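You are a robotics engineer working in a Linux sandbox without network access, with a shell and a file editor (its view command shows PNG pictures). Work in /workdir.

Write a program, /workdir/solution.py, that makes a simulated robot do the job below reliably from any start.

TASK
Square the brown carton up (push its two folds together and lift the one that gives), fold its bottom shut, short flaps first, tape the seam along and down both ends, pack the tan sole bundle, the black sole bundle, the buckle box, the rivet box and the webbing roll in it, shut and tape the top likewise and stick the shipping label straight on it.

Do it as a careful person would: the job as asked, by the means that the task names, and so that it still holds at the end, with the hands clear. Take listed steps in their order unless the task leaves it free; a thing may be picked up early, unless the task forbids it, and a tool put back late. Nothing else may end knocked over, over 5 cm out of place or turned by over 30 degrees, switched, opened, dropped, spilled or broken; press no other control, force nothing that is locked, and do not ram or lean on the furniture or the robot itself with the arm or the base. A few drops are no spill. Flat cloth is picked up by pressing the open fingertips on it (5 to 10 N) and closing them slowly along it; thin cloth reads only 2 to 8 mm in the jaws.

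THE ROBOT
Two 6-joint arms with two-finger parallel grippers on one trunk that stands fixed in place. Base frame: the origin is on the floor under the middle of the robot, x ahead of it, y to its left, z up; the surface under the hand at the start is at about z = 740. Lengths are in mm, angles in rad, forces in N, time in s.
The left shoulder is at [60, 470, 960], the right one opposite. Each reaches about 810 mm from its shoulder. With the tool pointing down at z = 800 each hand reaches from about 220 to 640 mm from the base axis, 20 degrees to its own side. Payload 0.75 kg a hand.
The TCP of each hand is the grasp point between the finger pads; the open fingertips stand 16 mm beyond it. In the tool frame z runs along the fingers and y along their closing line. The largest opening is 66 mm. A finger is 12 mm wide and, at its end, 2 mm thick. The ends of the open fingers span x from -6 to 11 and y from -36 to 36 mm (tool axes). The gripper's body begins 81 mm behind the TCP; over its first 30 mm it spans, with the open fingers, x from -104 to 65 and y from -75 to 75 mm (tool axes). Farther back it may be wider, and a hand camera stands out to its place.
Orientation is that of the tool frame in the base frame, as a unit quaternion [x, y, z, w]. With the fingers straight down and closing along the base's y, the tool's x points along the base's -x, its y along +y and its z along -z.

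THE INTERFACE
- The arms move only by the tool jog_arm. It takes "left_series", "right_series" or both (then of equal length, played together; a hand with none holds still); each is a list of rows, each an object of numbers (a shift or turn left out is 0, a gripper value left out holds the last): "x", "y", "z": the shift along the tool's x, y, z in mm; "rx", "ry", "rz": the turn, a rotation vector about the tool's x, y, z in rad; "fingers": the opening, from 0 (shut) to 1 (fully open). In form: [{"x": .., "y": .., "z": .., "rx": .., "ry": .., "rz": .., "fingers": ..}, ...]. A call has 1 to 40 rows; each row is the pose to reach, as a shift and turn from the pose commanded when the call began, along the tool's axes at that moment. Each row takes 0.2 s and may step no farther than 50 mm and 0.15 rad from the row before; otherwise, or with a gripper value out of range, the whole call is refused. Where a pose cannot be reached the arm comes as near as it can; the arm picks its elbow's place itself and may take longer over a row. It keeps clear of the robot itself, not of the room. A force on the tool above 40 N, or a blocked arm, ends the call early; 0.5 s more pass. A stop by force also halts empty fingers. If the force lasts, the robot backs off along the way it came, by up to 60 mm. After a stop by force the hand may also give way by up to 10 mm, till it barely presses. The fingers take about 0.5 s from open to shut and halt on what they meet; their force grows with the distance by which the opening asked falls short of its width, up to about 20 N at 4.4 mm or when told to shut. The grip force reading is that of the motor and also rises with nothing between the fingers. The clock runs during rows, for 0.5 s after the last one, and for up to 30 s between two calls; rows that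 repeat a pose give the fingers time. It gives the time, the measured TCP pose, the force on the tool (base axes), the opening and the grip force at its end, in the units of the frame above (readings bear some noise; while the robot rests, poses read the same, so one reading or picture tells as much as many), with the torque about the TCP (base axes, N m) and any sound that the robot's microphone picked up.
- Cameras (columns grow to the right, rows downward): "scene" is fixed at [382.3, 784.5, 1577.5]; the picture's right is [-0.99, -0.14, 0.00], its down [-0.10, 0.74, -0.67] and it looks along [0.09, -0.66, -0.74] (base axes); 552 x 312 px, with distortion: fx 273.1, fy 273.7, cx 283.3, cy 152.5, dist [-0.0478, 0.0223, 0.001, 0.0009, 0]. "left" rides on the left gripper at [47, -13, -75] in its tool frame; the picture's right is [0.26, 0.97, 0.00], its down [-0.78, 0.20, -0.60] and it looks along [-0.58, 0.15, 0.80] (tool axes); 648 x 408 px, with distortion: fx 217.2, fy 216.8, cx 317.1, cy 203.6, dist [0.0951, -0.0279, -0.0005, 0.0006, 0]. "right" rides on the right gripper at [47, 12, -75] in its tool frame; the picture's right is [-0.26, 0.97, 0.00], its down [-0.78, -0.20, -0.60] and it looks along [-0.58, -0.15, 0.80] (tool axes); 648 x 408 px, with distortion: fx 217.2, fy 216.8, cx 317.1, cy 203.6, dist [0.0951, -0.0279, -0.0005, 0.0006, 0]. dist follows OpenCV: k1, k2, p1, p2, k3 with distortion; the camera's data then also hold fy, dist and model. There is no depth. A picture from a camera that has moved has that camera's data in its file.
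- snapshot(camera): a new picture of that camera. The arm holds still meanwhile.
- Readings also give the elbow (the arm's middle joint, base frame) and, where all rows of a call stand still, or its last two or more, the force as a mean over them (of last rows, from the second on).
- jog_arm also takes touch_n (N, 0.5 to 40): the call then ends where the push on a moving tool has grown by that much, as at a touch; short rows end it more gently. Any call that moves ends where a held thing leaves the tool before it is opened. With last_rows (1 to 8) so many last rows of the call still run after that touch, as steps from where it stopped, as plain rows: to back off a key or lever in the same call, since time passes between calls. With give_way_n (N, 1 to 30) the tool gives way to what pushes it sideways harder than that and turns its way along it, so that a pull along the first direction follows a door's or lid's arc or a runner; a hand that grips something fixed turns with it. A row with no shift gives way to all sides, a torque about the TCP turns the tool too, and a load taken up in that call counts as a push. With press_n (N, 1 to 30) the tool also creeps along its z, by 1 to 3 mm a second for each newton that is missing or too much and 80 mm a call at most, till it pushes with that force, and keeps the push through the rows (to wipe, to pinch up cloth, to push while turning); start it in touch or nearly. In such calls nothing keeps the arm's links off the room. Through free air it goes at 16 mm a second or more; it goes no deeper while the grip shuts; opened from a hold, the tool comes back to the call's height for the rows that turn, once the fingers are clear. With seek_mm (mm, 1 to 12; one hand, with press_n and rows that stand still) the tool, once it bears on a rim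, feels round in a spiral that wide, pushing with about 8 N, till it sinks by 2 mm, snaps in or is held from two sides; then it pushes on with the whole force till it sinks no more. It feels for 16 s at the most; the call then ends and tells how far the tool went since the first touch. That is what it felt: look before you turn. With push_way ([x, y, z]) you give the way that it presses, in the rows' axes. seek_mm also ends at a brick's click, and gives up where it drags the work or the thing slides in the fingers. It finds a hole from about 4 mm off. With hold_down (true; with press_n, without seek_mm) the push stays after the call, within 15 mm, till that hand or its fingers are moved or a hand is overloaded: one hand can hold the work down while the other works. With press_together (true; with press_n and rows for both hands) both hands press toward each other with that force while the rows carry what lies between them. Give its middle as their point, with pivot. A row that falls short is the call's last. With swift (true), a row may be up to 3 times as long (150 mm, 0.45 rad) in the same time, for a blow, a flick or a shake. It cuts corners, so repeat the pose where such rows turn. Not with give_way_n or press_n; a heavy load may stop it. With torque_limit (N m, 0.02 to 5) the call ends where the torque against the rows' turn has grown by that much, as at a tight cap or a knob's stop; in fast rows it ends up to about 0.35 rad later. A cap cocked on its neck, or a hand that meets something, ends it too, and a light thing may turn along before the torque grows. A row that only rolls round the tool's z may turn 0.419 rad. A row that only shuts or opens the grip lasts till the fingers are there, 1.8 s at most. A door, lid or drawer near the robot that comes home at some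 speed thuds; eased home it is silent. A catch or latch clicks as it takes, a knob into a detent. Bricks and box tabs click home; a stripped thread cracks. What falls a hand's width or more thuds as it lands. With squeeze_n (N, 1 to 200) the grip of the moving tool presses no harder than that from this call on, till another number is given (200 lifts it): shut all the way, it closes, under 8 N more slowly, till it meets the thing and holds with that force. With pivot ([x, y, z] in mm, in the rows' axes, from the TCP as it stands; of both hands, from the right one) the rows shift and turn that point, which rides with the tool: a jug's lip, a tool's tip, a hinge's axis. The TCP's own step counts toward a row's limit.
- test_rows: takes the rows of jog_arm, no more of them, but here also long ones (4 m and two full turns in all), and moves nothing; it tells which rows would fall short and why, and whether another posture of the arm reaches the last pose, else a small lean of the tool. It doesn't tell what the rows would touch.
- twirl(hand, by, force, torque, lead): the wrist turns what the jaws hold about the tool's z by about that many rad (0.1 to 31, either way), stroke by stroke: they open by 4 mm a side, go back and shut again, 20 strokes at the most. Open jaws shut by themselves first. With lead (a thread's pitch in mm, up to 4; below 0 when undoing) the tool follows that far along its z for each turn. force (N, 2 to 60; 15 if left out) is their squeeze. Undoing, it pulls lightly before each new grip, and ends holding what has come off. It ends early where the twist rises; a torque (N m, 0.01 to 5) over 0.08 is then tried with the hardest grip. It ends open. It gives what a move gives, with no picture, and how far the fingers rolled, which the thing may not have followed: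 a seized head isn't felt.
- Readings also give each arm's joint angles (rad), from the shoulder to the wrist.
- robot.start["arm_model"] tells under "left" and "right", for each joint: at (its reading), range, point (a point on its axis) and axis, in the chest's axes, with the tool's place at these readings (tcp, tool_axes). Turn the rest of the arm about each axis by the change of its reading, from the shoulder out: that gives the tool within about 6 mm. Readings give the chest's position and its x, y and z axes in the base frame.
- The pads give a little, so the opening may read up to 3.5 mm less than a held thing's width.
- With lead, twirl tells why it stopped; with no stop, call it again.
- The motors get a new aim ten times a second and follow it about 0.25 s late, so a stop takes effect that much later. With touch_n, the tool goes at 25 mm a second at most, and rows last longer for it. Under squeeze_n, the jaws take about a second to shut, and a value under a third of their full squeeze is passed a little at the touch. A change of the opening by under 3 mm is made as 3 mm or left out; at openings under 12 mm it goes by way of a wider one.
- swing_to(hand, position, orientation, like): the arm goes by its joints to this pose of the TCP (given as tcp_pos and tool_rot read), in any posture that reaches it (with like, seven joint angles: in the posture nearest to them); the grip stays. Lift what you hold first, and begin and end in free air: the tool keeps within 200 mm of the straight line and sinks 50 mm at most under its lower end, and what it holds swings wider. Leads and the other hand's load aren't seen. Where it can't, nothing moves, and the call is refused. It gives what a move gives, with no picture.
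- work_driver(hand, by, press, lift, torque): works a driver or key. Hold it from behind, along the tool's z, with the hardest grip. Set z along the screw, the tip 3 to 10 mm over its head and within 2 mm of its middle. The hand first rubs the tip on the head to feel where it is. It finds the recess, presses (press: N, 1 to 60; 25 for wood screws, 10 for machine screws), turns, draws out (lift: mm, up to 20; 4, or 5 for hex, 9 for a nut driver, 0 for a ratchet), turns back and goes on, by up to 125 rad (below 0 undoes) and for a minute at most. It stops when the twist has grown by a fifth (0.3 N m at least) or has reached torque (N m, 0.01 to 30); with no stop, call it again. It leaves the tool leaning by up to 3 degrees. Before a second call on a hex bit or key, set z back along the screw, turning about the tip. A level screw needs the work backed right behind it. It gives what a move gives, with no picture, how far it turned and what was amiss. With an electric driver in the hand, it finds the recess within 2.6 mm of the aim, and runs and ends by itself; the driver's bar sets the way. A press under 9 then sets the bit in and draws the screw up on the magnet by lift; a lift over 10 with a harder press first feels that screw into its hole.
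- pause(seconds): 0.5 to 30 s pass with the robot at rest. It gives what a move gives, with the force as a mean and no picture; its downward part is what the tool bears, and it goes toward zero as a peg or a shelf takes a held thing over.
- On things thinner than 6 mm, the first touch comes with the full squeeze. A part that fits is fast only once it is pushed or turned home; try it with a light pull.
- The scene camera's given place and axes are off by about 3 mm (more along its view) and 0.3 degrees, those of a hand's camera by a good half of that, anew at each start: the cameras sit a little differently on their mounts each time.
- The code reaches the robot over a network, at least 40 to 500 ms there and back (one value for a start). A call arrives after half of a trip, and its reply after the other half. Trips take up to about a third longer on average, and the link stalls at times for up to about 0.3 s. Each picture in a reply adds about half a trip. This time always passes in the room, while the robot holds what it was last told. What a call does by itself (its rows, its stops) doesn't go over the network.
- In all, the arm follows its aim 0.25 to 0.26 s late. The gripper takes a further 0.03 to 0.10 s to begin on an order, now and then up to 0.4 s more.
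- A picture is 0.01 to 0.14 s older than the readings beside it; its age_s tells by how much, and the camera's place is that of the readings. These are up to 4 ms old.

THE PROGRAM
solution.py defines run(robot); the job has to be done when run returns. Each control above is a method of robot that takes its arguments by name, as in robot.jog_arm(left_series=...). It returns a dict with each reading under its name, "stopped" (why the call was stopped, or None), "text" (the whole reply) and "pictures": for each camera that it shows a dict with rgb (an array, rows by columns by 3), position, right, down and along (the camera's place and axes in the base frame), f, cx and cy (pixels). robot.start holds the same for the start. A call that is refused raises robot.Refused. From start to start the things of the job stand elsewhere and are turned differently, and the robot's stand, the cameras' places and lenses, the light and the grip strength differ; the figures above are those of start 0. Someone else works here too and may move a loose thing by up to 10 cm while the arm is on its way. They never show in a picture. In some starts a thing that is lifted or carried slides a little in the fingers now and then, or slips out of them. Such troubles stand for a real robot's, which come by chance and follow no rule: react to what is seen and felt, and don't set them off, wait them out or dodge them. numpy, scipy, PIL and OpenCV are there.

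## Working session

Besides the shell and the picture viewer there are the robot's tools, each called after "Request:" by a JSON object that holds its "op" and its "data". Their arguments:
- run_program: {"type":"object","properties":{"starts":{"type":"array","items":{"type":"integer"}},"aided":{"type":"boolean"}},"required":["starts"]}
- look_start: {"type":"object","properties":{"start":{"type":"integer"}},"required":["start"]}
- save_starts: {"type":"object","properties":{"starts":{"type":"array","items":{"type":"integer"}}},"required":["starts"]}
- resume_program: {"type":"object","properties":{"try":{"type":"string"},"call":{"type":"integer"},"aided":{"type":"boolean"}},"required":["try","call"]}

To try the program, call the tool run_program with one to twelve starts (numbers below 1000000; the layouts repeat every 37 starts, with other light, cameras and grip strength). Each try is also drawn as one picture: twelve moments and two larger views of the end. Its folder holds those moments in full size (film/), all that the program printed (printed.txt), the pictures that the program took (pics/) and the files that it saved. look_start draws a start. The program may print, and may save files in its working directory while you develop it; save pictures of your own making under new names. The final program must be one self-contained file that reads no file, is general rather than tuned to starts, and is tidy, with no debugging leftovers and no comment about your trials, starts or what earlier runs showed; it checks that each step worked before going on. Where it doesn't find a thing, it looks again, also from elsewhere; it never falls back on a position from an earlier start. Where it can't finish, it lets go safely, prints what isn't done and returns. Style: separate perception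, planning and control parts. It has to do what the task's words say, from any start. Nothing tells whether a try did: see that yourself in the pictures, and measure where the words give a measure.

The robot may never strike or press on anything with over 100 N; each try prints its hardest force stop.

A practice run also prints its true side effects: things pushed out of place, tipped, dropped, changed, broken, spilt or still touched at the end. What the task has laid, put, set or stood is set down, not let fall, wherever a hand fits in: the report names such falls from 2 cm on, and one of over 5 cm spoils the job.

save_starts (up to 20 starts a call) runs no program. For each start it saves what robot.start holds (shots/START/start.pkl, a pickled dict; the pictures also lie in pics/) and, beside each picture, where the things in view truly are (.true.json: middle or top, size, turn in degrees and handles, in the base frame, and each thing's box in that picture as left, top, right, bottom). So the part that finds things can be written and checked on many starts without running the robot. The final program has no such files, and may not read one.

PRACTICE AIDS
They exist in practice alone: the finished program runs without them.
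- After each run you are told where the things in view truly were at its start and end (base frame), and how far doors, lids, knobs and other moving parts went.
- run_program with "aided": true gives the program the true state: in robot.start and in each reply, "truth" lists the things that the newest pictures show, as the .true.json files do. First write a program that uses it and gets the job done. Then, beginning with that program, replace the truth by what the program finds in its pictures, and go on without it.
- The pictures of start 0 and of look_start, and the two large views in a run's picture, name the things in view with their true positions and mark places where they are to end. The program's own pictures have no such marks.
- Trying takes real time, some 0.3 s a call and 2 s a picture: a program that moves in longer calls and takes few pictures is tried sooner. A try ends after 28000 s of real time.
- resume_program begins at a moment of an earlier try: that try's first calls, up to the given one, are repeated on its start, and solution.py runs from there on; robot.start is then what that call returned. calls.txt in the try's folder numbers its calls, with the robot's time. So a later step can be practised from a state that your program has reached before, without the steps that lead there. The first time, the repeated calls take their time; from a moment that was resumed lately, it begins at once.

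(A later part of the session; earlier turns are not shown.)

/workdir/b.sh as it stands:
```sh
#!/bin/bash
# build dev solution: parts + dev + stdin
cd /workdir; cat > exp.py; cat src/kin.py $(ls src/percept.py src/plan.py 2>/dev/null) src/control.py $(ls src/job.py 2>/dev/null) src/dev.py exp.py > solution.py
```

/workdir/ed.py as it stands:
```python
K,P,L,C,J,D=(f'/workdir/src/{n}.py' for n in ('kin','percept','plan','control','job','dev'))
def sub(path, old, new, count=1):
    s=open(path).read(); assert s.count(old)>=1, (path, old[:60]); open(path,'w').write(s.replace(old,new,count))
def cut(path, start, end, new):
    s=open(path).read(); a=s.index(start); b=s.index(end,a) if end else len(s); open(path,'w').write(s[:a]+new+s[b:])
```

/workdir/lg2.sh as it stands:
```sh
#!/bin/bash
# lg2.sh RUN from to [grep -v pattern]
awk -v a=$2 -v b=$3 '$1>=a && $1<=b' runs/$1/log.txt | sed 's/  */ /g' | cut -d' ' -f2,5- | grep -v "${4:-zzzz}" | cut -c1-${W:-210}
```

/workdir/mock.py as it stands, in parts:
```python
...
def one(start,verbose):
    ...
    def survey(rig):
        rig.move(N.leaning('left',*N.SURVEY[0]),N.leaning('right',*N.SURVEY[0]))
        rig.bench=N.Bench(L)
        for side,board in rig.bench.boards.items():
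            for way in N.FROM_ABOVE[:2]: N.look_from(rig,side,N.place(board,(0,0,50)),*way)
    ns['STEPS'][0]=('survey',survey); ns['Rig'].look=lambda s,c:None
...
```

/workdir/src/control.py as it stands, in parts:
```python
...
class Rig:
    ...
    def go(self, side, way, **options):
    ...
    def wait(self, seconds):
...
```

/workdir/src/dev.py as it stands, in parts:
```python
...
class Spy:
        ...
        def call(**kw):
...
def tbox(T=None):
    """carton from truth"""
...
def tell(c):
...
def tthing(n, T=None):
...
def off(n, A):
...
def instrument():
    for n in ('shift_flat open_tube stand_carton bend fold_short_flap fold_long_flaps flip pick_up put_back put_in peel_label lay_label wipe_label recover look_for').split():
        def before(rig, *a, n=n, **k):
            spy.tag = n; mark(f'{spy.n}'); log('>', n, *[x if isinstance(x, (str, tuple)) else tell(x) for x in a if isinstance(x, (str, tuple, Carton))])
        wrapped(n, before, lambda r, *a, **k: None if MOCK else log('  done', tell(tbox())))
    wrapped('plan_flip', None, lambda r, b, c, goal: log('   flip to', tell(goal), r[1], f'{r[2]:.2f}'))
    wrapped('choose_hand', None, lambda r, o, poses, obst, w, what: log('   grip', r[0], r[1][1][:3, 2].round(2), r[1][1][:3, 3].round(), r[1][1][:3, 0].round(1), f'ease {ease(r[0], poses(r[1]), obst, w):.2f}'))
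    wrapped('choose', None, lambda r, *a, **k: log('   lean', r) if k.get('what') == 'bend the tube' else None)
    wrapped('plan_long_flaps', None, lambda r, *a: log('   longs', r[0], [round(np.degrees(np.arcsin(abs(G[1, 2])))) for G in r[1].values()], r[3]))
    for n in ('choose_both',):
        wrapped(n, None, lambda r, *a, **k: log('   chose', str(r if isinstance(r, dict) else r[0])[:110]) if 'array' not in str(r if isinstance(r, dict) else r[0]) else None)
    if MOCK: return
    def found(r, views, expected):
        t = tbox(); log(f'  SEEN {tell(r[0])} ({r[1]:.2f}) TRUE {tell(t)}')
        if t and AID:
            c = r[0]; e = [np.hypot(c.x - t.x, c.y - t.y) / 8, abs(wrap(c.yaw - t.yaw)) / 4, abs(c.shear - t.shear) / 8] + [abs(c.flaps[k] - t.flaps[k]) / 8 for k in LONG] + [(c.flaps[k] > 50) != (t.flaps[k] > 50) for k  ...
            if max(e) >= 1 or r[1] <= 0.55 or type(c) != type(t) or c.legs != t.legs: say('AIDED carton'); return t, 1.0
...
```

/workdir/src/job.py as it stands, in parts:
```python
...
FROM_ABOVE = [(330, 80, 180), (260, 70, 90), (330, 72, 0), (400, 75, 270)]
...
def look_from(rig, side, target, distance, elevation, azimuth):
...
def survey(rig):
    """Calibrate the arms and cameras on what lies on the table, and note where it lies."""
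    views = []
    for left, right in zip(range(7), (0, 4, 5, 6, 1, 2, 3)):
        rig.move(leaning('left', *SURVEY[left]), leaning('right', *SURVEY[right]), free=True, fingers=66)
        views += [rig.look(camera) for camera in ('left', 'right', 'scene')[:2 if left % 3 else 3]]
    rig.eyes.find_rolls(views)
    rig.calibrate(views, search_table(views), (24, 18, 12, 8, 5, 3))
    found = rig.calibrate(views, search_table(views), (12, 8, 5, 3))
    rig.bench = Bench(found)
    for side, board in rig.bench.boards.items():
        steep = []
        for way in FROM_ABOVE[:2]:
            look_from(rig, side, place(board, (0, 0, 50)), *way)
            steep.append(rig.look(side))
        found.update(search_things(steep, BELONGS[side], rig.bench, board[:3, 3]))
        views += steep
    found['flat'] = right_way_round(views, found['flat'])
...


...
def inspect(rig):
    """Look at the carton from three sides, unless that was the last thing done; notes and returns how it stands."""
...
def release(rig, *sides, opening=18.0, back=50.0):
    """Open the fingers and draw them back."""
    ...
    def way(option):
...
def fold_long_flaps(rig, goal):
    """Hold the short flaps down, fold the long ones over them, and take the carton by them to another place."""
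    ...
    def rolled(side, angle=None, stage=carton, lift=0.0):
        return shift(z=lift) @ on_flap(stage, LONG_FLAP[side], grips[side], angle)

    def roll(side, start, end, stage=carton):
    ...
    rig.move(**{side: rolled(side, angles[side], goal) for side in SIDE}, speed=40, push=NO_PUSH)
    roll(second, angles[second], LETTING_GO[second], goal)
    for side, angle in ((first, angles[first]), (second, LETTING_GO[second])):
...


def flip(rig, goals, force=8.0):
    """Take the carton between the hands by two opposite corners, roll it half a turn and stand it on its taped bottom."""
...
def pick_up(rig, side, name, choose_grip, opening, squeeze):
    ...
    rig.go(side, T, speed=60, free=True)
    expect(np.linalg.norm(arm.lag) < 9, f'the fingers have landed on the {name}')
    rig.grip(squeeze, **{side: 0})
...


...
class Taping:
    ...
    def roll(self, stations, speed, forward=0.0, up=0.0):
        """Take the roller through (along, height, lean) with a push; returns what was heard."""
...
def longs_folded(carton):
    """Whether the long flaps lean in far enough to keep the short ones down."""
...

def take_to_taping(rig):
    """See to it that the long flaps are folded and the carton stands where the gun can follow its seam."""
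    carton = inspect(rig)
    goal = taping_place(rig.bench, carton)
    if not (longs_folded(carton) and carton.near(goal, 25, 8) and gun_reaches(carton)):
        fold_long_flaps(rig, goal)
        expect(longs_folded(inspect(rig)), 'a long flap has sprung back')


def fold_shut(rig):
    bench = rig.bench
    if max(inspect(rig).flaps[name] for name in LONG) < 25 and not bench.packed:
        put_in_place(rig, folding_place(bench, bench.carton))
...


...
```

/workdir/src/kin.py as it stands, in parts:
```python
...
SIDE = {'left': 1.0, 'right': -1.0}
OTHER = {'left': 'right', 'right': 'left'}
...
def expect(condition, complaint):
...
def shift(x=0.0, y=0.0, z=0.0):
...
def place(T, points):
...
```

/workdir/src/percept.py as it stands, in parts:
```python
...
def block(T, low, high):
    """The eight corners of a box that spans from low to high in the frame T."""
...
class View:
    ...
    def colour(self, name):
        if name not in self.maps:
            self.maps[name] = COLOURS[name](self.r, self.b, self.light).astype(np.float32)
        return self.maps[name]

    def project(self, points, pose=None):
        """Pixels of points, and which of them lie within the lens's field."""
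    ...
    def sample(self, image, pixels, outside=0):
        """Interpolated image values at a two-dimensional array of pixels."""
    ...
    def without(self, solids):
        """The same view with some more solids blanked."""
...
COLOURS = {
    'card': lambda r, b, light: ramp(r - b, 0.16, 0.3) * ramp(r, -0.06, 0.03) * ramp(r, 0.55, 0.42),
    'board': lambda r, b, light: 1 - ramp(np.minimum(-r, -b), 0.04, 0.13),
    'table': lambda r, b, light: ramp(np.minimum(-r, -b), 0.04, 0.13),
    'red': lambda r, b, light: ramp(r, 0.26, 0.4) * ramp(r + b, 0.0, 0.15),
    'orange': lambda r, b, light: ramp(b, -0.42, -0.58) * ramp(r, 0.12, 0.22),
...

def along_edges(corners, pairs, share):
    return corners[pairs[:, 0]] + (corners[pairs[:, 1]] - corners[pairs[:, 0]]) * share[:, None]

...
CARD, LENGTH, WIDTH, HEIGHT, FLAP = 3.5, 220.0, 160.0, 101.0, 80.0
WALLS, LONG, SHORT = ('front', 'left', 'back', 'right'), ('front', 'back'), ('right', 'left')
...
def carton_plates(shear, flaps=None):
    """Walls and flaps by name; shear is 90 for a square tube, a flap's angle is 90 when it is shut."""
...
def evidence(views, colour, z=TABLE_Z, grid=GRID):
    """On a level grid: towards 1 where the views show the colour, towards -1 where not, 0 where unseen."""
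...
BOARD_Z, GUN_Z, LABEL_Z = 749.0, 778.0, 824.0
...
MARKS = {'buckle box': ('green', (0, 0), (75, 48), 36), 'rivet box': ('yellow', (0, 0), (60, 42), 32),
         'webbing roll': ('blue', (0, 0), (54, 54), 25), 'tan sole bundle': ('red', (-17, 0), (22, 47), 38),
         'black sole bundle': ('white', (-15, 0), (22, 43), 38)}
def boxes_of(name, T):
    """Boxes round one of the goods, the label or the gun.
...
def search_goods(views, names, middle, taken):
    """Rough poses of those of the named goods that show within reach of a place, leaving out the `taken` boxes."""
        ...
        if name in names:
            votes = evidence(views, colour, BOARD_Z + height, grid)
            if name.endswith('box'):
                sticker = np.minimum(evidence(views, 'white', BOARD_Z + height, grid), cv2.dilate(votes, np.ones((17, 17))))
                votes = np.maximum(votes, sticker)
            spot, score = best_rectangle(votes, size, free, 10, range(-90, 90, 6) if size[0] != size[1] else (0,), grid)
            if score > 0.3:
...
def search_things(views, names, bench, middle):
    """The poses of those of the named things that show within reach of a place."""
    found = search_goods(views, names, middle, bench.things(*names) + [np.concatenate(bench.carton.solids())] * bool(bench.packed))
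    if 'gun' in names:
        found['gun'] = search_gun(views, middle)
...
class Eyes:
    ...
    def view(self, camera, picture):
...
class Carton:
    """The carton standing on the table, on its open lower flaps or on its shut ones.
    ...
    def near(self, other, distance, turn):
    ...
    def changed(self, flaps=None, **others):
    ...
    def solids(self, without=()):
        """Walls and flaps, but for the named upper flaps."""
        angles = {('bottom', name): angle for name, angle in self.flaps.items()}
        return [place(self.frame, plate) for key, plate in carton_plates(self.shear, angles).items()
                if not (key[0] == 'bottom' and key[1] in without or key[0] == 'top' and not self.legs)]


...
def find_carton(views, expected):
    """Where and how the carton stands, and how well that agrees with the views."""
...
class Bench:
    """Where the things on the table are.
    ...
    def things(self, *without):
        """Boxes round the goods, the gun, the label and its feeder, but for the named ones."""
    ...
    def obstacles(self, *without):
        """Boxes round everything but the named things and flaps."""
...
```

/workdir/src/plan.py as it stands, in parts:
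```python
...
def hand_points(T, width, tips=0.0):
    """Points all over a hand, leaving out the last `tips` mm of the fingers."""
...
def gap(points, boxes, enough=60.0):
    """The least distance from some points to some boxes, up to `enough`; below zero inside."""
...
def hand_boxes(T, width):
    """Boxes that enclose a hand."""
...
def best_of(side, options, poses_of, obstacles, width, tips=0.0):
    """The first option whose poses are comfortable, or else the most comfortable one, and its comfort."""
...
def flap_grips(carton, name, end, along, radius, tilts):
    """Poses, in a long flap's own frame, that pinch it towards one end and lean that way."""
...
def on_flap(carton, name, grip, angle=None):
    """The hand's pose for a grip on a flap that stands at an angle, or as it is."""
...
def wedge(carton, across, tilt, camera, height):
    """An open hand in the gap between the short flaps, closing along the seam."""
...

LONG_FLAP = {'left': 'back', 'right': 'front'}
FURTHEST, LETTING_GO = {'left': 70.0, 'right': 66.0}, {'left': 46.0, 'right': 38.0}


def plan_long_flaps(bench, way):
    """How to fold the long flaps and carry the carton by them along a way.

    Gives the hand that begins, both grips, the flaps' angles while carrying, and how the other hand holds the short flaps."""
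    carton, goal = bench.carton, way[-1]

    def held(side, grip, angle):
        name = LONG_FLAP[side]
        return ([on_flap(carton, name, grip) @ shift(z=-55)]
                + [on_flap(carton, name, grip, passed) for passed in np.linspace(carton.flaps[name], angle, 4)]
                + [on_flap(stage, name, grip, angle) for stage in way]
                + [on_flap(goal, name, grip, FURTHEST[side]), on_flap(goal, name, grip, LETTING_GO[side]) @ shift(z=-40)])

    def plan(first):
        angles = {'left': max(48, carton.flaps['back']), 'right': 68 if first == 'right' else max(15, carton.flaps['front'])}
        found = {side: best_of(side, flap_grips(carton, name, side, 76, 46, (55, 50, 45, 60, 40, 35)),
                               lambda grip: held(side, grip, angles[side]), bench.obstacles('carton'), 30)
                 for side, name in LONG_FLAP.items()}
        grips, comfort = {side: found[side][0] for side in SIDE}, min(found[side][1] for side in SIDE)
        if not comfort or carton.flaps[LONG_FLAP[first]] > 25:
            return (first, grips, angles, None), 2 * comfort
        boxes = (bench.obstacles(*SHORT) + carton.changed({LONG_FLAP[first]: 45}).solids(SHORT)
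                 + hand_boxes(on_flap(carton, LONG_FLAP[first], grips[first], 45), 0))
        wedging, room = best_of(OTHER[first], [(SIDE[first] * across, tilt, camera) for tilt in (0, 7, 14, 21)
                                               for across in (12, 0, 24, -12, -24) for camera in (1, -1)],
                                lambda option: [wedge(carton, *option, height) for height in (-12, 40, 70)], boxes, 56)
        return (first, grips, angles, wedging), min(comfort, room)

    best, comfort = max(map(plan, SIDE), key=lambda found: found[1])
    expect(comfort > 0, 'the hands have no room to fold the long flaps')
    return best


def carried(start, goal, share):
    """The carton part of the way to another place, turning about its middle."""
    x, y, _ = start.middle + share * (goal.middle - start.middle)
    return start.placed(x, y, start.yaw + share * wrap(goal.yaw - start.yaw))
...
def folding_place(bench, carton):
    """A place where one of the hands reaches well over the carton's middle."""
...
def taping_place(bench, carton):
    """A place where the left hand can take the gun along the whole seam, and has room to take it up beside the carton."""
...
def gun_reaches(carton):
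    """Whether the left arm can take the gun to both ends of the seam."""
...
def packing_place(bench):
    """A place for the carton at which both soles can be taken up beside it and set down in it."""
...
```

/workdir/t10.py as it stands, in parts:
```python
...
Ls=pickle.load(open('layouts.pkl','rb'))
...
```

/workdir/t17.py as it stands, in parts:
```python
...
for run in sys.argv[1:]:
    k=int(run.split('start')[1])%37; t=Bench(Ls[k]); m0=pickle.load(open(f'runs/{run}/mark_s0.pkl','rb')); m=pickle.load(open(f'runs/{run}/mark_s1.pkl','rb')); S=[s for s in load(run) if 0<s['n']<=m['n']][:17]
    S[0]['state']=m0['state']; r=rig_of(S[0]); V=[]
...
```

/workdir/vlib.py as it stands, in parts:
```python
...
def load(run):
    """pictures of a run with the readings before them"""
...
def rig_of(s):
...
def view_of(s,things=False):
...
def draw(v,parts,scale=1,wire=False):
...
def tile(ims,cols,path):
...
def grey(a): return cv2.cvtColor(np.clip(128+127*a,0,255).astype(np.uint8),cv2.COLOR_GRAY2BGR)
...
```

```bash
cd /workdir && W=200 ./lg2.sh 082_start57 437 466 'share'; W=200 ./lg2.sh 082_start57 600 704 'share\|  grip'; for s in 79 104; do grep -A14 'fold_long' runs/082_start$s/log.txt | grep 'longs\|done\|held' | cut -c18-110; done;  grep -h 'MOVED.*\(box\|roll\|sole\)' runs/082*/log.txt | cut -c1-100 | head -40
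```

```text
437 in black sole bundle True ([387.0, -92.0, 766.0], 0)
437 > pick_up right buckle box
441 refine buckle box none from [3, -9, 0, -6]
441 > look_for buckle box
443 refine buckle box none from [-3, -11, 0, -12]
445 refine buckle box none from [-15, 2, 0, 0]
447 refine buckle box [1, -21, 0, -6] from [0, -21, 0, -6]
447 done U 384,-42 h90.5 sh90 f-41 l0 b-41 r1
450 refine buckle box none from [1, -21, 0, -6]
450 > look_for buckle box
454 refine buckle box none from [-15, 2, 0, 0]
456 refine buckle box none from [0, -21, 0, -6]
458 refine buckle box [3, 1, 0, 3] from [0, -3, 0, 6]
458 done U 384,-42 h90.5 sh90 f-41 l0 b-41 r1
461 refine buckle box [3, 0, 0, 1] from [3, 1, 0, 3]
463 refine buckle box [3, 0, 0, 1] from [3, 0, 0, 1]
600 SEEN U 388,-42 h93.1 sh90 f-5 l73 b-8 r73 (0.77) TRUE U 386,-42 h93.0 sh90 f-5 l76 b-8 r77
600 > fold_long_flaps U 385,-18 h44.2 sh90 f60 l60 b60 r60
600 longs left [55, 35] (24.0, 0, -1)
609 grip l tip[473 36 890] lag[ 1 -2 2] F[-4 3 2] w2
624 grip r tip[ 306 -122 888] lag[ 0 1 -1] F[-3 -5 1] w2
631 held U 386,-21 h44.6 sh90 f37 l88 b69 r88 l tip[466 6 860] lag[ 0 -2 2] F[ 1 -2 2] w2 r tip[295 -35 879] lag[ 2 -2 0] F[0 2 2] w3
633 grip l tip[474 -1 875] lag[ 0 -1 1] F[-6 3 2] w22
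636 held U 381,-8 h50.7 sh89 f63 l89 b33 r87 l tip[490 39 891] lag[5 4 0] F[ 4 -2 -2] w22 r tip[305 -39 866] lag[2 3 4] F[0 0 1] w3
638 grip r tip[294 -31 881] lag[1 1 2] F[ 1 2 -2] w22
639 done U 382,-13 h52.1 sh89 f27 l87 b33 r87
646 SEEN U 384,-14 h52.3 sh88 f27 l85 b33 r85 (0.82) TRUE U 382,-13 h52.0 sh89 f27 l87 b33 r87
646 == 8 taping the top
646 > fold_long_flaps U 385,-18 h44.2 sh88 f60 l60 b60 r60
646 longs right [50, 50] None
653 grip r tip[290 -34 885] lag[0 1 1] F[-2 -4 2] w2
663 grip l tip[474 8 883] lag[ 1 -2 1] F[-6 5 0] w2
670 held U 384,-17 h44.1 sh89 f65 l89 b46 r88 l tip[470 -2 875] lag[-2 -1 1] F[-6 4 3] w2 r tip[305 -40 863] lag[1 1 2] F[3 3 0] w2
672 grip r tip[295 -31 879] lag[0 0 0] F[ 0 -1 -2] w22
675 held U 384,-17 h43.7 sh89 f34 l88 b69 r89 l tip[463 5 859] lag[-2 -1 1] F[-1 0 3] w2 r tip[283 -65 899] lag[-1 -1 0] F[ 2 3 -2] w22
677 grip l tip[471 -2 875] lag[-1 -1 0] F[-5 3 1] w22
678 done U 383,-14 h45.9 sh89 f34 l87 b38 r88
685 SEEN U 385,-15 h46.6 sh88 f34 l85 b36 r85 (0.79) TRUE U 383,-14 h46.1 sh89 f34 l87 b36 r88
685 > bend (92,) (35, -35)
696 held U 383,-14 h46.2 sh89 f90 l90 b90 r90 l tip[397 26 845] lag[3 4 1] F[-3 7 10] w0 r tip[383 -54 846] lag[ 5 -1 2] F[ 0 -3 12] w0
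697 done U 383,-14 h46.2 sh89 f50 l88 b50 r88
704 SEEN U 385,-15 h46.7 sh89 f49 l85 b51 r85 (0.85) TRUE U 383,-14 h46.2 sh89 f50 l88 b50 r88
704 > pick_up left gun
   longs left [55, 40] (24.0, 7, -1)
   held L 382,-18 h45.1 sh90 f35 l88 b68 r88 l tip[470  13 939] lag[0 1 2] F[ 0 -1  3] w3 r t
   held L 380,-15 h46.3 sh90 f64 l88 b38 r88 l tip[489  40 966] lag[ 0  1 -3] F[ 6 -3  0] w22
  done L 379,-15 h46.4 sh90 f34 l86 b36 r86
   longs left [50, 35] (24.0, 0, -1)
   held U 381,-16 h44.3 sh90 f37 l88 b68 r88 l tip[471  11 860] lag[3 2 1] F[-1  1  4] w3 r t
   held U 381,-13 h45.3 sh90 f64 l88 b39 r88 l tip[483  37 888] lag[-1  1 -5] F[ 6 -2 -1] w22
  done U 381,-15 h47.0 sh90 f30 l86 b38 r86
   longs left [50, 40] (24.0, 7, -1)
   held L 396,-39 h43.0 sh90 f35 l88 b69 r88 l tip[470 -15 937] lag[0 0 1] F[ 1 -3  4] w3 r t
   held L 393,-36 h44.4 sh91 f64 l88 b38 r88 l tip[489  13 967] lag[ 2  1 -3] F[ 6 -4 -1] w21
  done L 392,-35 h44.4 sh90 f34 l86 b38 r86
   longs left [55, 35] (24.0, 0, -1)
   held U 394,-41 h42.8 sh90 f38 l88 b68 r88 l tip[470 -17 860] lag[2 1 2] F[-3  2  4] w3 r t
   held U 393,-38 h43.2 sh90 f64 l88 b39 r88 l tip[488   9 889] lag[ 0  0 -2] F[ 8 -5 -2] w23
  done U 393,-40 h45.3 sh90 f28 l86 b38 r86
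  60  104s  2.2m    MOVED tan sole bundle [ 0. -9.  1.] [427.0, -188.0, 768.0] -87.0 0
 379  672s 13.5m    MOVED tan sole bundle [ 0.  0. -8.] [389.0, 15.0, 766.0] -89.0 0
 380  673s 13.6m    MOVED tan sole bundle [-2. -5.  0.] [387.0, 10.0, 766.0] -86.0 0
 403  702s 14.1m    MOVED black sole bundle [ 1. -4. -9.] [394.0, -98.0, 766.0] -91.0 0
 424  730s 14.6m    MOVED buckle box [  0.   0. -16.] [427.0, -38.0, 762.0] -89.0 0
 447  760s 15.1m    MOVED rivet box [  0.   0. -14.] [351.0, -43.0, 760.0] -89.0 0
 469  789s 15.6m    MOVED webbing roll [ 0.  0. -9.] [411.0, -39.0, 792.0] -94.0 0
 372  678s 13.3m    MOVED tan sole bundle [  1. -26.   0.] [360.0, -310.0, 768.0] -83.0 0
 373  679s 13.3m    MOVED tan sole bundle [ 0.  0. -5.] [360.0, -310.0, 763.0] -83.0 0
 380  692s 13.7m    MOVED tan sole bundle [0. 0. 5.] [361.0, -306.0, 768.0] -83.0 0
 414  742s 14.6m    MOVED tan sole bundle [-1. -5. -3.] [381.0, 17.0, 766.0] -91.0 0
 435  770s 15.1m    MOVED black sole bundle [ 0. -1. -6.] [387.0, -92.0, 767.0] -90.0 1
 477  825s 16.0m    MOVED buckle box [  0.   0. -16.] [420.0, -39.0, 762.0] -90.0 0
 501  856s 16.5m    MOVED rivet box [  0.   0. -14.] [343.0, -40.0, 760.0] -89.0 0
 524  887s 17.0m    MOVED webbing roll [ 0.  0. -7.] [405.0, -39.0, 792.0] -84.0 0
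 365  679s 14.1m    MOVED tan sole bundle [ 4. -2.  1.] [437.0, -287.0, 769.0] -100.0 0
 378  696s 14.4m    MOVED tan sole bundle [  3.   3. -14.] [388.0, 11.0, 766.0] -88.0 1
 409  734s 15.1m    MOVED black sole bundle [ 0. -2. -9.] [379.0, -99.0, 766.0] -96.0 1
 430  762s 15.7m    MOVED buckle box [ -2.  -1. -15.] [413.0, -47.0, 762.0] -91.0 0
 453  793s 16.3m    MOVED rivet box [ -5.  -1. -17.] [336.0, -46.0, 760.0] -93.0 0
 464  811s 16.5m    MOVED webbing roll [-10. -15.   0.] [524.0, -481.0, 761.0] -105.0 0
 500  864s 17.3m    MOVED webbing roll [ 0.  0. -6.] [400.0, -42.0, 792.0] -107.0 0
 387  752s 14.7m    MOVED tan sole bundle [ -2.  -1. -11.] [377.0, 9.0, 766.0] -91.0 0
 413  791s 15.4m    MOVED black sole bundle [ 0. -2. -9.] [376.0, -97.0, 766.0] -89.0 0
 436  828s 16.1m    MOVED buckle box [  1.   1. -16.] [414.0, -42.0, 762.0] -90.0 0
 443  839s 16.2m    MOVED rivet box [-21. -57.   0.] [448.0, -350.0, 765.0] -6.0 0
 444  839s 16.3m    MOVED rivet box [-10. -29.   0.] [438.0, -379.0, 765.0] -5.0 0
 466  876s 16.8m    MOVED rivet box [  0.   0. -12.] [337.0, -44.0, 760.0] -90.0 0
 490  909s 17.3m    MOVED webbing roll [ 0.  0. -7.] [402.0, -44.0, 792.0] -8.0 0
```

```bash
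cd /workdir && cat > t19.py <<'E'
"""t19.py RUN colour calls..: picture and colour map around a thing"""
from vlib import *
run,name=sys.argv[1],sys.argv[2]; ims=[]
for s in load(run):
    if s['n'] in map(int,sys.argv[3:]):
        v=view_of(s); T=tthing(name,s['truth']); px=v.project(boxes_of(name,T)[0])[0]; lo=np.maximum(px.min(0)-20,0).astype(int); hi=(px.max(0)+20).astype(int)
        for im in (draw(v,[]),grey(2*v.colour(MARKS[name][0])-1)):
            im=im[lo[1]:hi[1],lo[0]:hi[0]]
            if im.size: k=200/max(im.shape[:2]); ims.append(cv2.resize(im,None,fx=k,fy=k,interpolation=cv2.INTER_CUBIC))
        q=v.project(place(T,[(30,0,36),(-30,0,36),(0,20,36),(0,0,36)]))[0][None]
        print(s['n'],'r',v.sample(v.r,q).round(2).tolist(),'b',v.sample(v.b,q).round(2).tolist(),'l',v.sample(v.light,q).round(1))
tile(ims,6,'v/a.png')
E
python3 t19.py 082_start57 'buckle box' 30 32 441 443 445 447 450 458 461 | sed 's/0000[0-9]*//g;s/9999[0-9]*//g'; grep -h 'refine buckle' runs/08[12]*/log.txt | awk '{print ($7=="none")?"none":"ok"}' | sort | uniq -c; grep -h 'refine.*none' runs/08[12]*/log.txt | awk '{print $5}' | sort | uniq -c
```

```text
30 r [[-0.5, -0.46, -0.12, 0.00]] b [[-0.33, -0.31, -0.07, 0.00]] l [[5.2 5.3 3.9 5.5]]
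32 r [[-0.51, -0.38, -0.12, 0.00]] b [[-0.34, -0.18, -0.05, -0.00]] l [[5.2 3.8 3.6 5.5]]
441 r [[-0.52, -0.5, -0.18, -0.02]] b [[-0.36, -0.34, -0.15, -0.05]] l [[5.1 4.9 5.1 4.9]]
443 r [[-0.5, -0.43, -0.12, 0.00]] b [[-0.34, -0.3, -0.09, -0.00]] l [[5.2 5.3 3.8 5.4]]
445 r [[-0.51, -0.47, -0.17, 0.0]] b [[-0.34, -0.33, -0.12, -0.01]] l [[5.2 5.1 5.4 5.4]]
447 r [[-0.50, -0.14, -0.10, -0.07]] b [[-0.34, -0.05, -0.05, -0.05]] l [[5.2 3.7 3.8 4.1]]
450 r [[-0.51, -0.49, -0.15, -0.02]] b [[-0.34, -0.34, -0.14, -0.05]] l [[5.2 4.9 5.3 4.9]]
458 r [[-0.50, -0.46, -0.12, 0.00]] b [[-0.34, -0.31, -0.09, 0.0]] l [[5.2 5.3 5.4 5.3]]
461 r [[-0.51, -0.50, -0.21, -0.03]] b [[-0.34, -0.34, -0.18, -0.05]] l [[5.2 4.9 5.1 4.8]]
     15 none
     30 ok
      2 black
     15 buckle
      3 label
      8 rivet
      1 tan
      1 webbing
```

View /workdir/v/a.png

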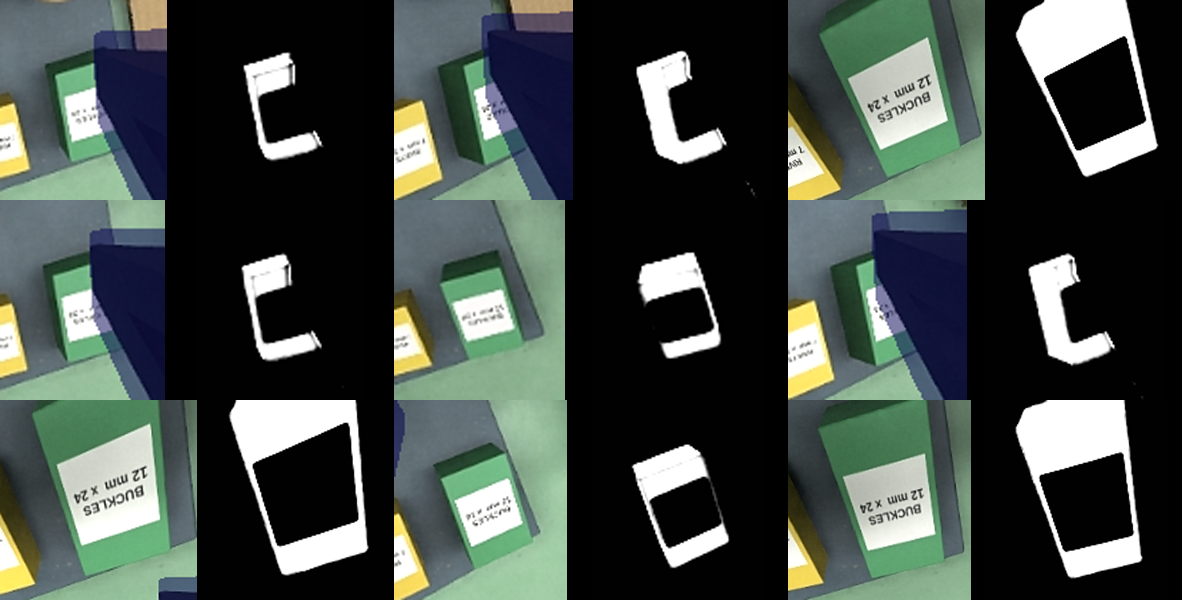

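```bash
cd /workdir && python3 - <<'E'
from ed import *
sub(P,'''            self.maps[name] = COLOURS[name](self.r, self.b, self.light).astype(np.float32)
''','''            shown = COLOURS[name](self.r, self.b, self.light).astype(np.float32)
            self.maps[name] = filled(shown) if name in ('green', 'yellow') else shown
''')
sub(P,'''def along_edges(''','''def filled(shown):
    """A box's colour with the hole closed that its sticker leaves."""
    grown, hulls = cv2.dilate((shown > 0.4).astype(np.uint8), np.ones((5, 5))), np.zeros(shown.shape, np.uint8)
    for contour in cv2.findContours(grown, cv2.RETR_EXTERNAL, cv2.CHAIN_APPROX_SIMPLE)[0]:
        cv2.fillConvexPoly(hulls, cv2.convexHull(contour), 1)
    return np.maximum(shown, cv2.erode(hulls, np.ones((7, 7))))


def along_edges(''')
sub(P,'''            votes = evidence(views, colour, BOARD_Z + height, grid)
            if name.endswith('box'):
                sticker = np.minimum(evidence(views, 'white', BOARD_Z + height, grid), cv2.dilate(votes, np.ones((17, 17))))
                votes = np.maximum(votes, sticker)
''','''            votes = evidence(views, colour, BOARD_Z + height, grid)
''')
sub(P,'''        """Walls and flaps, but for the named upper flaps."""
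        angles = {('bottom', name): angle for name, angle in self.flaps.items()}
        return [place(self.frame, plate) for key, plate in carton_plates(self.shear, angles).items()
                if not (key[0] == 'bottom' and key[1] in without or key[0] == 'top' and not self.legs)]
''','''        """Walls, flaps and floor, but for the named upper flaps."""
        angles = {('bottom', name): angle for name, angle in self.flaps.items()}
        floor = [block(self.rim, (-LENGTH / 2, -WIDTH / 2, -HEIGHT), (LENGTH / 2, WIDTH / 2, 1 - HEIGHT))] * (not self.legs)
        return floor + [place(self.frame, plate) for key, plate in carton_plates(self.shear, angles).items()
                        if not (key[0] == 'bottom' and key[1] in without or key[0] == 'top' and not self.legs)]
''')
sub(J,'''        for way in FROM_ABOVE[:2]:
            look_from(rig, side, place(board, (0, 0, 50)), *way)
''','''        for way, ahead in zip(FROM_ABOVE, (0, 70)):
            look_from(rig, side, board[:3, 3] + (ahead, 0, 50), *way)
''')
sub(J,"expect(np.linalg.norm(arm.lag) < 9, f'the fingers have landed","expect(np.linalg.norm(arm.lag) < 9 and arm.force[2] < 14, f'the fingers have landed")
E
cat > t20.py <<'E'
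"""single-view search for the boxes on logged pictures"""
from vlib import *
for run in sys.argv[1:]:
    out=[]
    m=pickle.load(open(f'runs/{run}/mark_s1.pkl','rb'))
    for s in load(run):
        if s['cam']=='right' and (28<s['n']<=m['n'] or s['tag']=='look_for'):
            if s['n']<=m['n']: s['state']=m['state']
            r=rig_of(s); v=view_of(s); b=r.bench; b.places={}
            f=search_things([v],['buckle box','rivet box'],b,b.boards['right'][:3,3])
            out.append(f"{s['n']}:"+'/'.join(str(off(n,f.get(n))).replace(' ','') for n in ('buckle box','rivet box') if n not in b.packed))
    print(run,*out[:8])
E
python3 t20.py 082_start57 082_start79 082_start96 082_start93 082_start102 082_start104
cat > t21.py <<'E'
"""find_carton on logged inspections: t21.py RUN call..."""
from vlib import *
run=sys.argv[1]; A=load(run)
for n in map(int,sys.argv[2:]):
    S=[s for s in A if n-2<=s['n']<=n]; V=[view_of(s,True) for s in S]; r=rig_of(S[-1]); c,a=find_carton(V,r.bench.carton); print(run,n,tell(c),f'{a:.2f}','TRUE',tell(tbox(S[-1]['truth'])))
E
python3 t21.py 082_start102 324 334 353; python3 t21.py 082_start93 386 404 423 433
```

```text
082_start57 30:none/none 32:none/[3,0,0,1] 34:[3,-8,0,-7]/none 393:none/[-128,178,-9,0] 396:[3,0,0,1]/[2,0,0,-1] 398:[2,0,0,0]/[2,0,0,-1] 443:none/[-128,176,-9,0] 445:[3,-1,0,-1]/[2,2,0,-5]
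082_start79 30:[6,-1,0,5]/none 32:none/[1,-11,0,-1] 388:[5,-2,0,4]/none 391:none/none 393:none/none 481: 484: 486:
082_start96 30:[1,-2,0,0]/[-2,-2,0,4] 32:[1,-1,0,1]/none 34:[1,-2,0,0]/[-2,-1,0,5] 36:none/none 38:[2,-1,0,2]/none 40:[2,5,0,0]/[0,-1,0,0] 446:[2,-1,0,0] 449:[1,-1,0,0]
082_start93 30:[2,-5,0,-12]/none 32:none/[4,6,0,2]
082_start102 30:none/none 32:[-1,-19,0,-5]/[1,0,0,2] 34:[0,-6,0,-5]/[0,-2,0,-2]
082_start104 30:[-9,0,0,3]/none 32:none/[-9,0,0,-1]
082_start102 324 U 380,2 h92.1 sh91 f1 l4 b-0 r1 0.84 TRUE U 380,5 h92.4 sh90 f1 l0 b-0 r1
082_start102 334 U 380,2 h92.3 sh91 f1 l5 b-0 r1 0.82 TRUE U 380,5 h92.4 sh90 f1 l0 b-0 r1
082_start102 353 U 380,-0 h91.3 sh90 f-39 l5 b-41 r-1 0.84 TRUE U 380,2 h91.4 sh90 f-41 l0 b-41 r1
082_start93 386 U 418,-48 h93.1 sh88 f0 l1 b-1 r-2 0.86 TRUE U 418,-52 h92.8 sh88 f1 l0 b-0 r1
082_start93 404 U 379,-46 h89.8 sh88 f-0 l2 b-0 r1 0.84 TRUE U 386,-49 h88.5 sh88 f-0 l0 b-0 r1 tilt3 up0
082_start93 423 U 380,-43 h91.1 sh88 f-44 l2 b-41 r-3 0.84 TRUE U 379,-46 h90.5 sh88 f-44 l0 b-41 r1
082_start93 433 U 380,-43 h91.2 sh88 f-45 l1 b-41 r-3 0.84 TRUE U 379,-46 h90.5 sh88 f-44 l0 b-41 r1
```

```bash
cd /workdir && python3 - <<'E'
from ed import *
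sub(P,'''    found = search_goods(views, names, middle, bench.things(*names) + [np.concatenate(bench.carton.solids())] * bool(bench.packed))
''','''    views = [view.without(bench.carton.solids()) for view in views]
    found = search_goods(views, names, middle, bench.things(*names))
''')
cut(L,'LONG_FLAP = {','def carried(','''LONG_FLAP = {'left': 'back', 'right': 'front'}

# A flap springs back by about 30 degrees.  Let go anywhere else than near its rest, it would shove the carton away.
FOLDS = {'left': ((70.0, 46.0), (46.0, 46.0)), 'right': ((63.0, 36.0), (42.0, 18.0))}


def long_flap_grip(bench, way, side, angle):
    """A grip for carrying the carton along a way with a long flap at an angle, and its comfort.

    With the grip come the angles to which the flap can be rolled in the end and at which it is let go."""
    carton, goal, name = bench.carton, way[-1], LONG_FLAP[side]
    folded = goal.changed(dict.fromkeys(LONG, 37.0)).solids((name, *SHORT))

    def poses(option):
        grip, furthest, letting_go = option
        return ([on_flap(carton, name, grip) @ shift(z=-55)]
                + [on_flap(carton, name, grip, passed) for passed in np.linspace(carton.flaps[name], angle, 4)]
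                + [on_flap(stage, name, grip, angle) for stage in way]
                + [on_flap(goal, name, grip, furthest), on_flap(goal, name, grip, letting_go) @ shift(z=-40)])

    for fold in FOLDS[side]:
        options = [(grip, *fold) for grip in flap_grips(carton, name, side, 76, 46, (55, 50, 45, 60, 40, 35))
                   if gap(hand_points(on_flap(goal, name, grip, fold[0]), 2), folded) > 1]
        option, comfort = best_of(side, options, poses, bench.obstacles('carton'), 30)
        if comfort > 0.15:
            break
    return option, comfort


def plan_long_flaps(bench, way):
    """How to fold the long flaps and carry the carton by them along a way.

    Gives the hand that begins, both grips, the flaps' angles while carrying, and how the other hand holds the short flaps."""
    carton = bench.carton

    def plan(first):
        angles = {'left': max(48, carton.flaps['back']), 'right': 60 if first == 'right' else max(15, carton.flaps['front'])}
        found = {side: long_flap_grip(bench, way, side, angles[side]) for side in SIDE}
        grips, comfort = {side: found[side][0] for side in SIDE}, min(found[side][1] for side in SIDE)
        if not comfort or carton.flaps[LONG_FLAP[first]] > 25:
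            return (first, grips, angles, None), 2 * comfort
        boxes = (bench.obstacles(*SHORT) + carton.changed({LONG_FLAP[first]: 45}).solids(SHORT)
                 + hand_boxes(on_flap(carton, LONG_FLAP[first], grips[first][0], 45), 0))
        wedging, room = best_of(OTHER[first], [(SIDE[first] * across, tilt, camera) for tilt in (0, 7, 14, 21)
                                               for across in (12, 0, 24, -12, -24) for camera in (1, -1)],
                                lambda option: [wedge(carton, *option, height) for height in (-12, 40, 70)], boxes, 56)
        return (first, grips, angles, wedging), min(comfort, room)

    best, comfort = max(map(plan, SIDE), key=lambda found: found[1])
    expect(comfort > 0, 'the hands have no room to fold the long flaps')
    return best


''')
sub(J,"on_flap(stage, LONG_FLAP[side], grips[side], angle)","on_flap(stage, LONG_FLAP[side], grips[side][0], angle)")
cut(J,"    roll(second, angles[second], LETTING_GO[second], goal)","def flip(",'''    halfway = max(40, angles[second])
    roll(second, angles[second], halfway, goal)
    for side, angle in ((first, angles[first]), (second, halfway)):
        _, furthest, letting_go = grips[side]
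        roll(side, angle, furthest, goal)
        rig.wait(2)
        roll(side, furthest, letting_go, goal)
        release(rig, side, opening=22, back=40)


''')
cut(J,"def take_to_taping(rig):","def fold_shut(",'''def take_to_taping(rig):
    """See to it that the long flaps are folded and the carton stands where the gun can follow its seam."""
    for last in (False, False, True):
        carton = inspect(rig)
        goal = taping_place(rig.bench, carton)
        if longs_folded(carton) and carton.near(goal, 25, 8) and gun_reaches(carton):
            return
        expect(not last, 'the long flaps do not stay folded')
        fold_long_flaps(rig, goal)


''')
sub(D,"[round(np.degrees(np.arcsin(abs(G[1, 2])))) for G in r[1].values()], r[3])","[(round(np.degrees(np.arcsin(abs(G[0][1, 2])))), G[1]) for G in r[1].values()], r[3])")
sub('/workdir/mock.py',"for way in N.FROM_ABOVE[:2]: N.look_from(rig,side,N.place(board,(0,0,50)),*way)","for way,a in zip(N.FROM_ABOVE,(0,70)): N.look_from(rig,side,board[:3,3]+(a,0,50),*way)")
E
./b.sh <<'E'
AID=False
E
cat > t22.py <<'E'
from t10 import *
for k in (0,5,7,14,18,19,22):
  b=Bench(Ls[k]); p=packing_place(b); f=folding_place(b,Carton(0,0,0,90)); print(k,tell(p)[:12],tell(f)[:12],end=' ')
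  for c0 in (f,p):
    for h in (80,84,88,92,96,100):
        b.carton=c0.changed(dict(left=75,right=75,front=-4,back=-4),yaw=h); g=taping_place(b,b.carton)
        try: r=plan_long_flaps(b,[carried(b.carton,g,s) for s in (1/3,2/3,1)]); print(r[0][0]+'/'.join(f"{np.degrees(np.arcsin(abs(G[0][1,2]))):.0f}{'*'*int(G[1]<50)}" for G in r[1].values()),end=' ')
        except Trouble: print('NONE',end=' ')
    print('|',end=' ')
  print()
E
python3 t22.py
```

```text
0 U 380,-20 h9 L 380,-20 h8 l55/40 l55/40 l55/40 l55/40 l55/40 l60/40 | l55/40 l55/40 l55/40 l55/40 l55/40 l60/40 | 
5 U 380,-45 h9 L 380,-45 h8 l55/40 l55/40 l55/40 l55/40 l55/40 l60/40 | l55/40 l55/40 l55/40 l55/40 l55/40 l60/40 | 
7 U 380,5 h90. L 380,45 h88 r55/40 r55/40 r55/40 r55/40 r55/40 r55/40 | l55/40 l55/40 l55/40 l55/40 l55/40 l60/40 | 
14 U 315,50 h90 L 380,45 h88 r55/40 r55/40 r55/40 r55/40 r55/40 r55/40 | r55/40 l55/40 r55/50 r55/50 r60/50 l60/40 | 
18 U 420,-10 h9 L 420,45 h88 r55/45 r55/45 r55/45 r55/45 r55/45 r55/60 | l55/40 l55/40 l55/40 l55/40 l55/40 l55/40 | 
19 U 380,-45 h9 L 380,-45 h8 l55/40 l55/40 l55/40 l55/40 l55/40 l60*/40 | l55/40 l55/40 l55/40 l55/40 l55/40 l60*/40 | 
22 U 380,-45 h9 L 380,-45 h8 l55/40 l55/40 l55/40 l55/40 l55/40 l60/40 | l55/40 l55/40 l55/40 l55/40 l55/40 l60/40 | 
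```

```bash
cd /workdir && ls && cat exp.py && cat b.sh && cat mockall.sh && wc -l src/*.py
```

```text
K.py
an1.py
an2.py
an3.py
an4.py
b.sh
cal1.py
cal2.py
cal3.py
colors.py
design.py
e1.py
ed.py
exp.py
jl.py
lay.py
layouts.pkl
lg.py
lg2.sh
lib0.py
mklay.py
mock.py
mockall.sh
mont.py
pics
plot.py
rb.sh
runs
shots
solution.py
src
src_ctx3
start0
t1.py
t10.py
t11.py
t12.py
t13.py
t14.py
t15.py
t16.py
t17.py
t18.py
t19.py
t2.py
t20.py
t21.py
t22.py
t3.py
t4.py
t5.py
t6.py
t7.py
t8.py
t9.py
tlib.py
tr.py
truecal.pkl
truthutil.py
v
vlib.py
AID=False
#!/bin/bash
# build dev solution: parts + dev + stdin
cd /workdir; cat > exp.py; cat src/kin.py $(ls src/percept.py src/plan.py 2>/dev/null) src/control.py $(ls src/job.py 2>/dev/null) src/dev.py exp.py > solution.py
#!/bin/bash
# mockall.sh [starts...]
S="${@:-$(seq 0 36)}"
export OMP_NUM_THREADS=1 OPENBLAS_NUM_THREADS=1
echo $S | tr ' ' '\n' | xargs -P 2 -I{} sh -c 'python3 mock.py $FLAGS {} > /tmp/mock_{}.txt 2>&1'
for s in $S; do cat /tmp/mock_$s.txt | cut -c1-170 | tr '\n' '|' | sed 's/  */ /g' | cut -c1-420; echo; done
   249 src/control.py
   207 src/dev.py
    94 src/dev0.py
   134 src/dev_old.py
   846 src/job.py
   199 src/kin.py
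   791 src/percept.py
   565 src/plan.py
  3085 total
```

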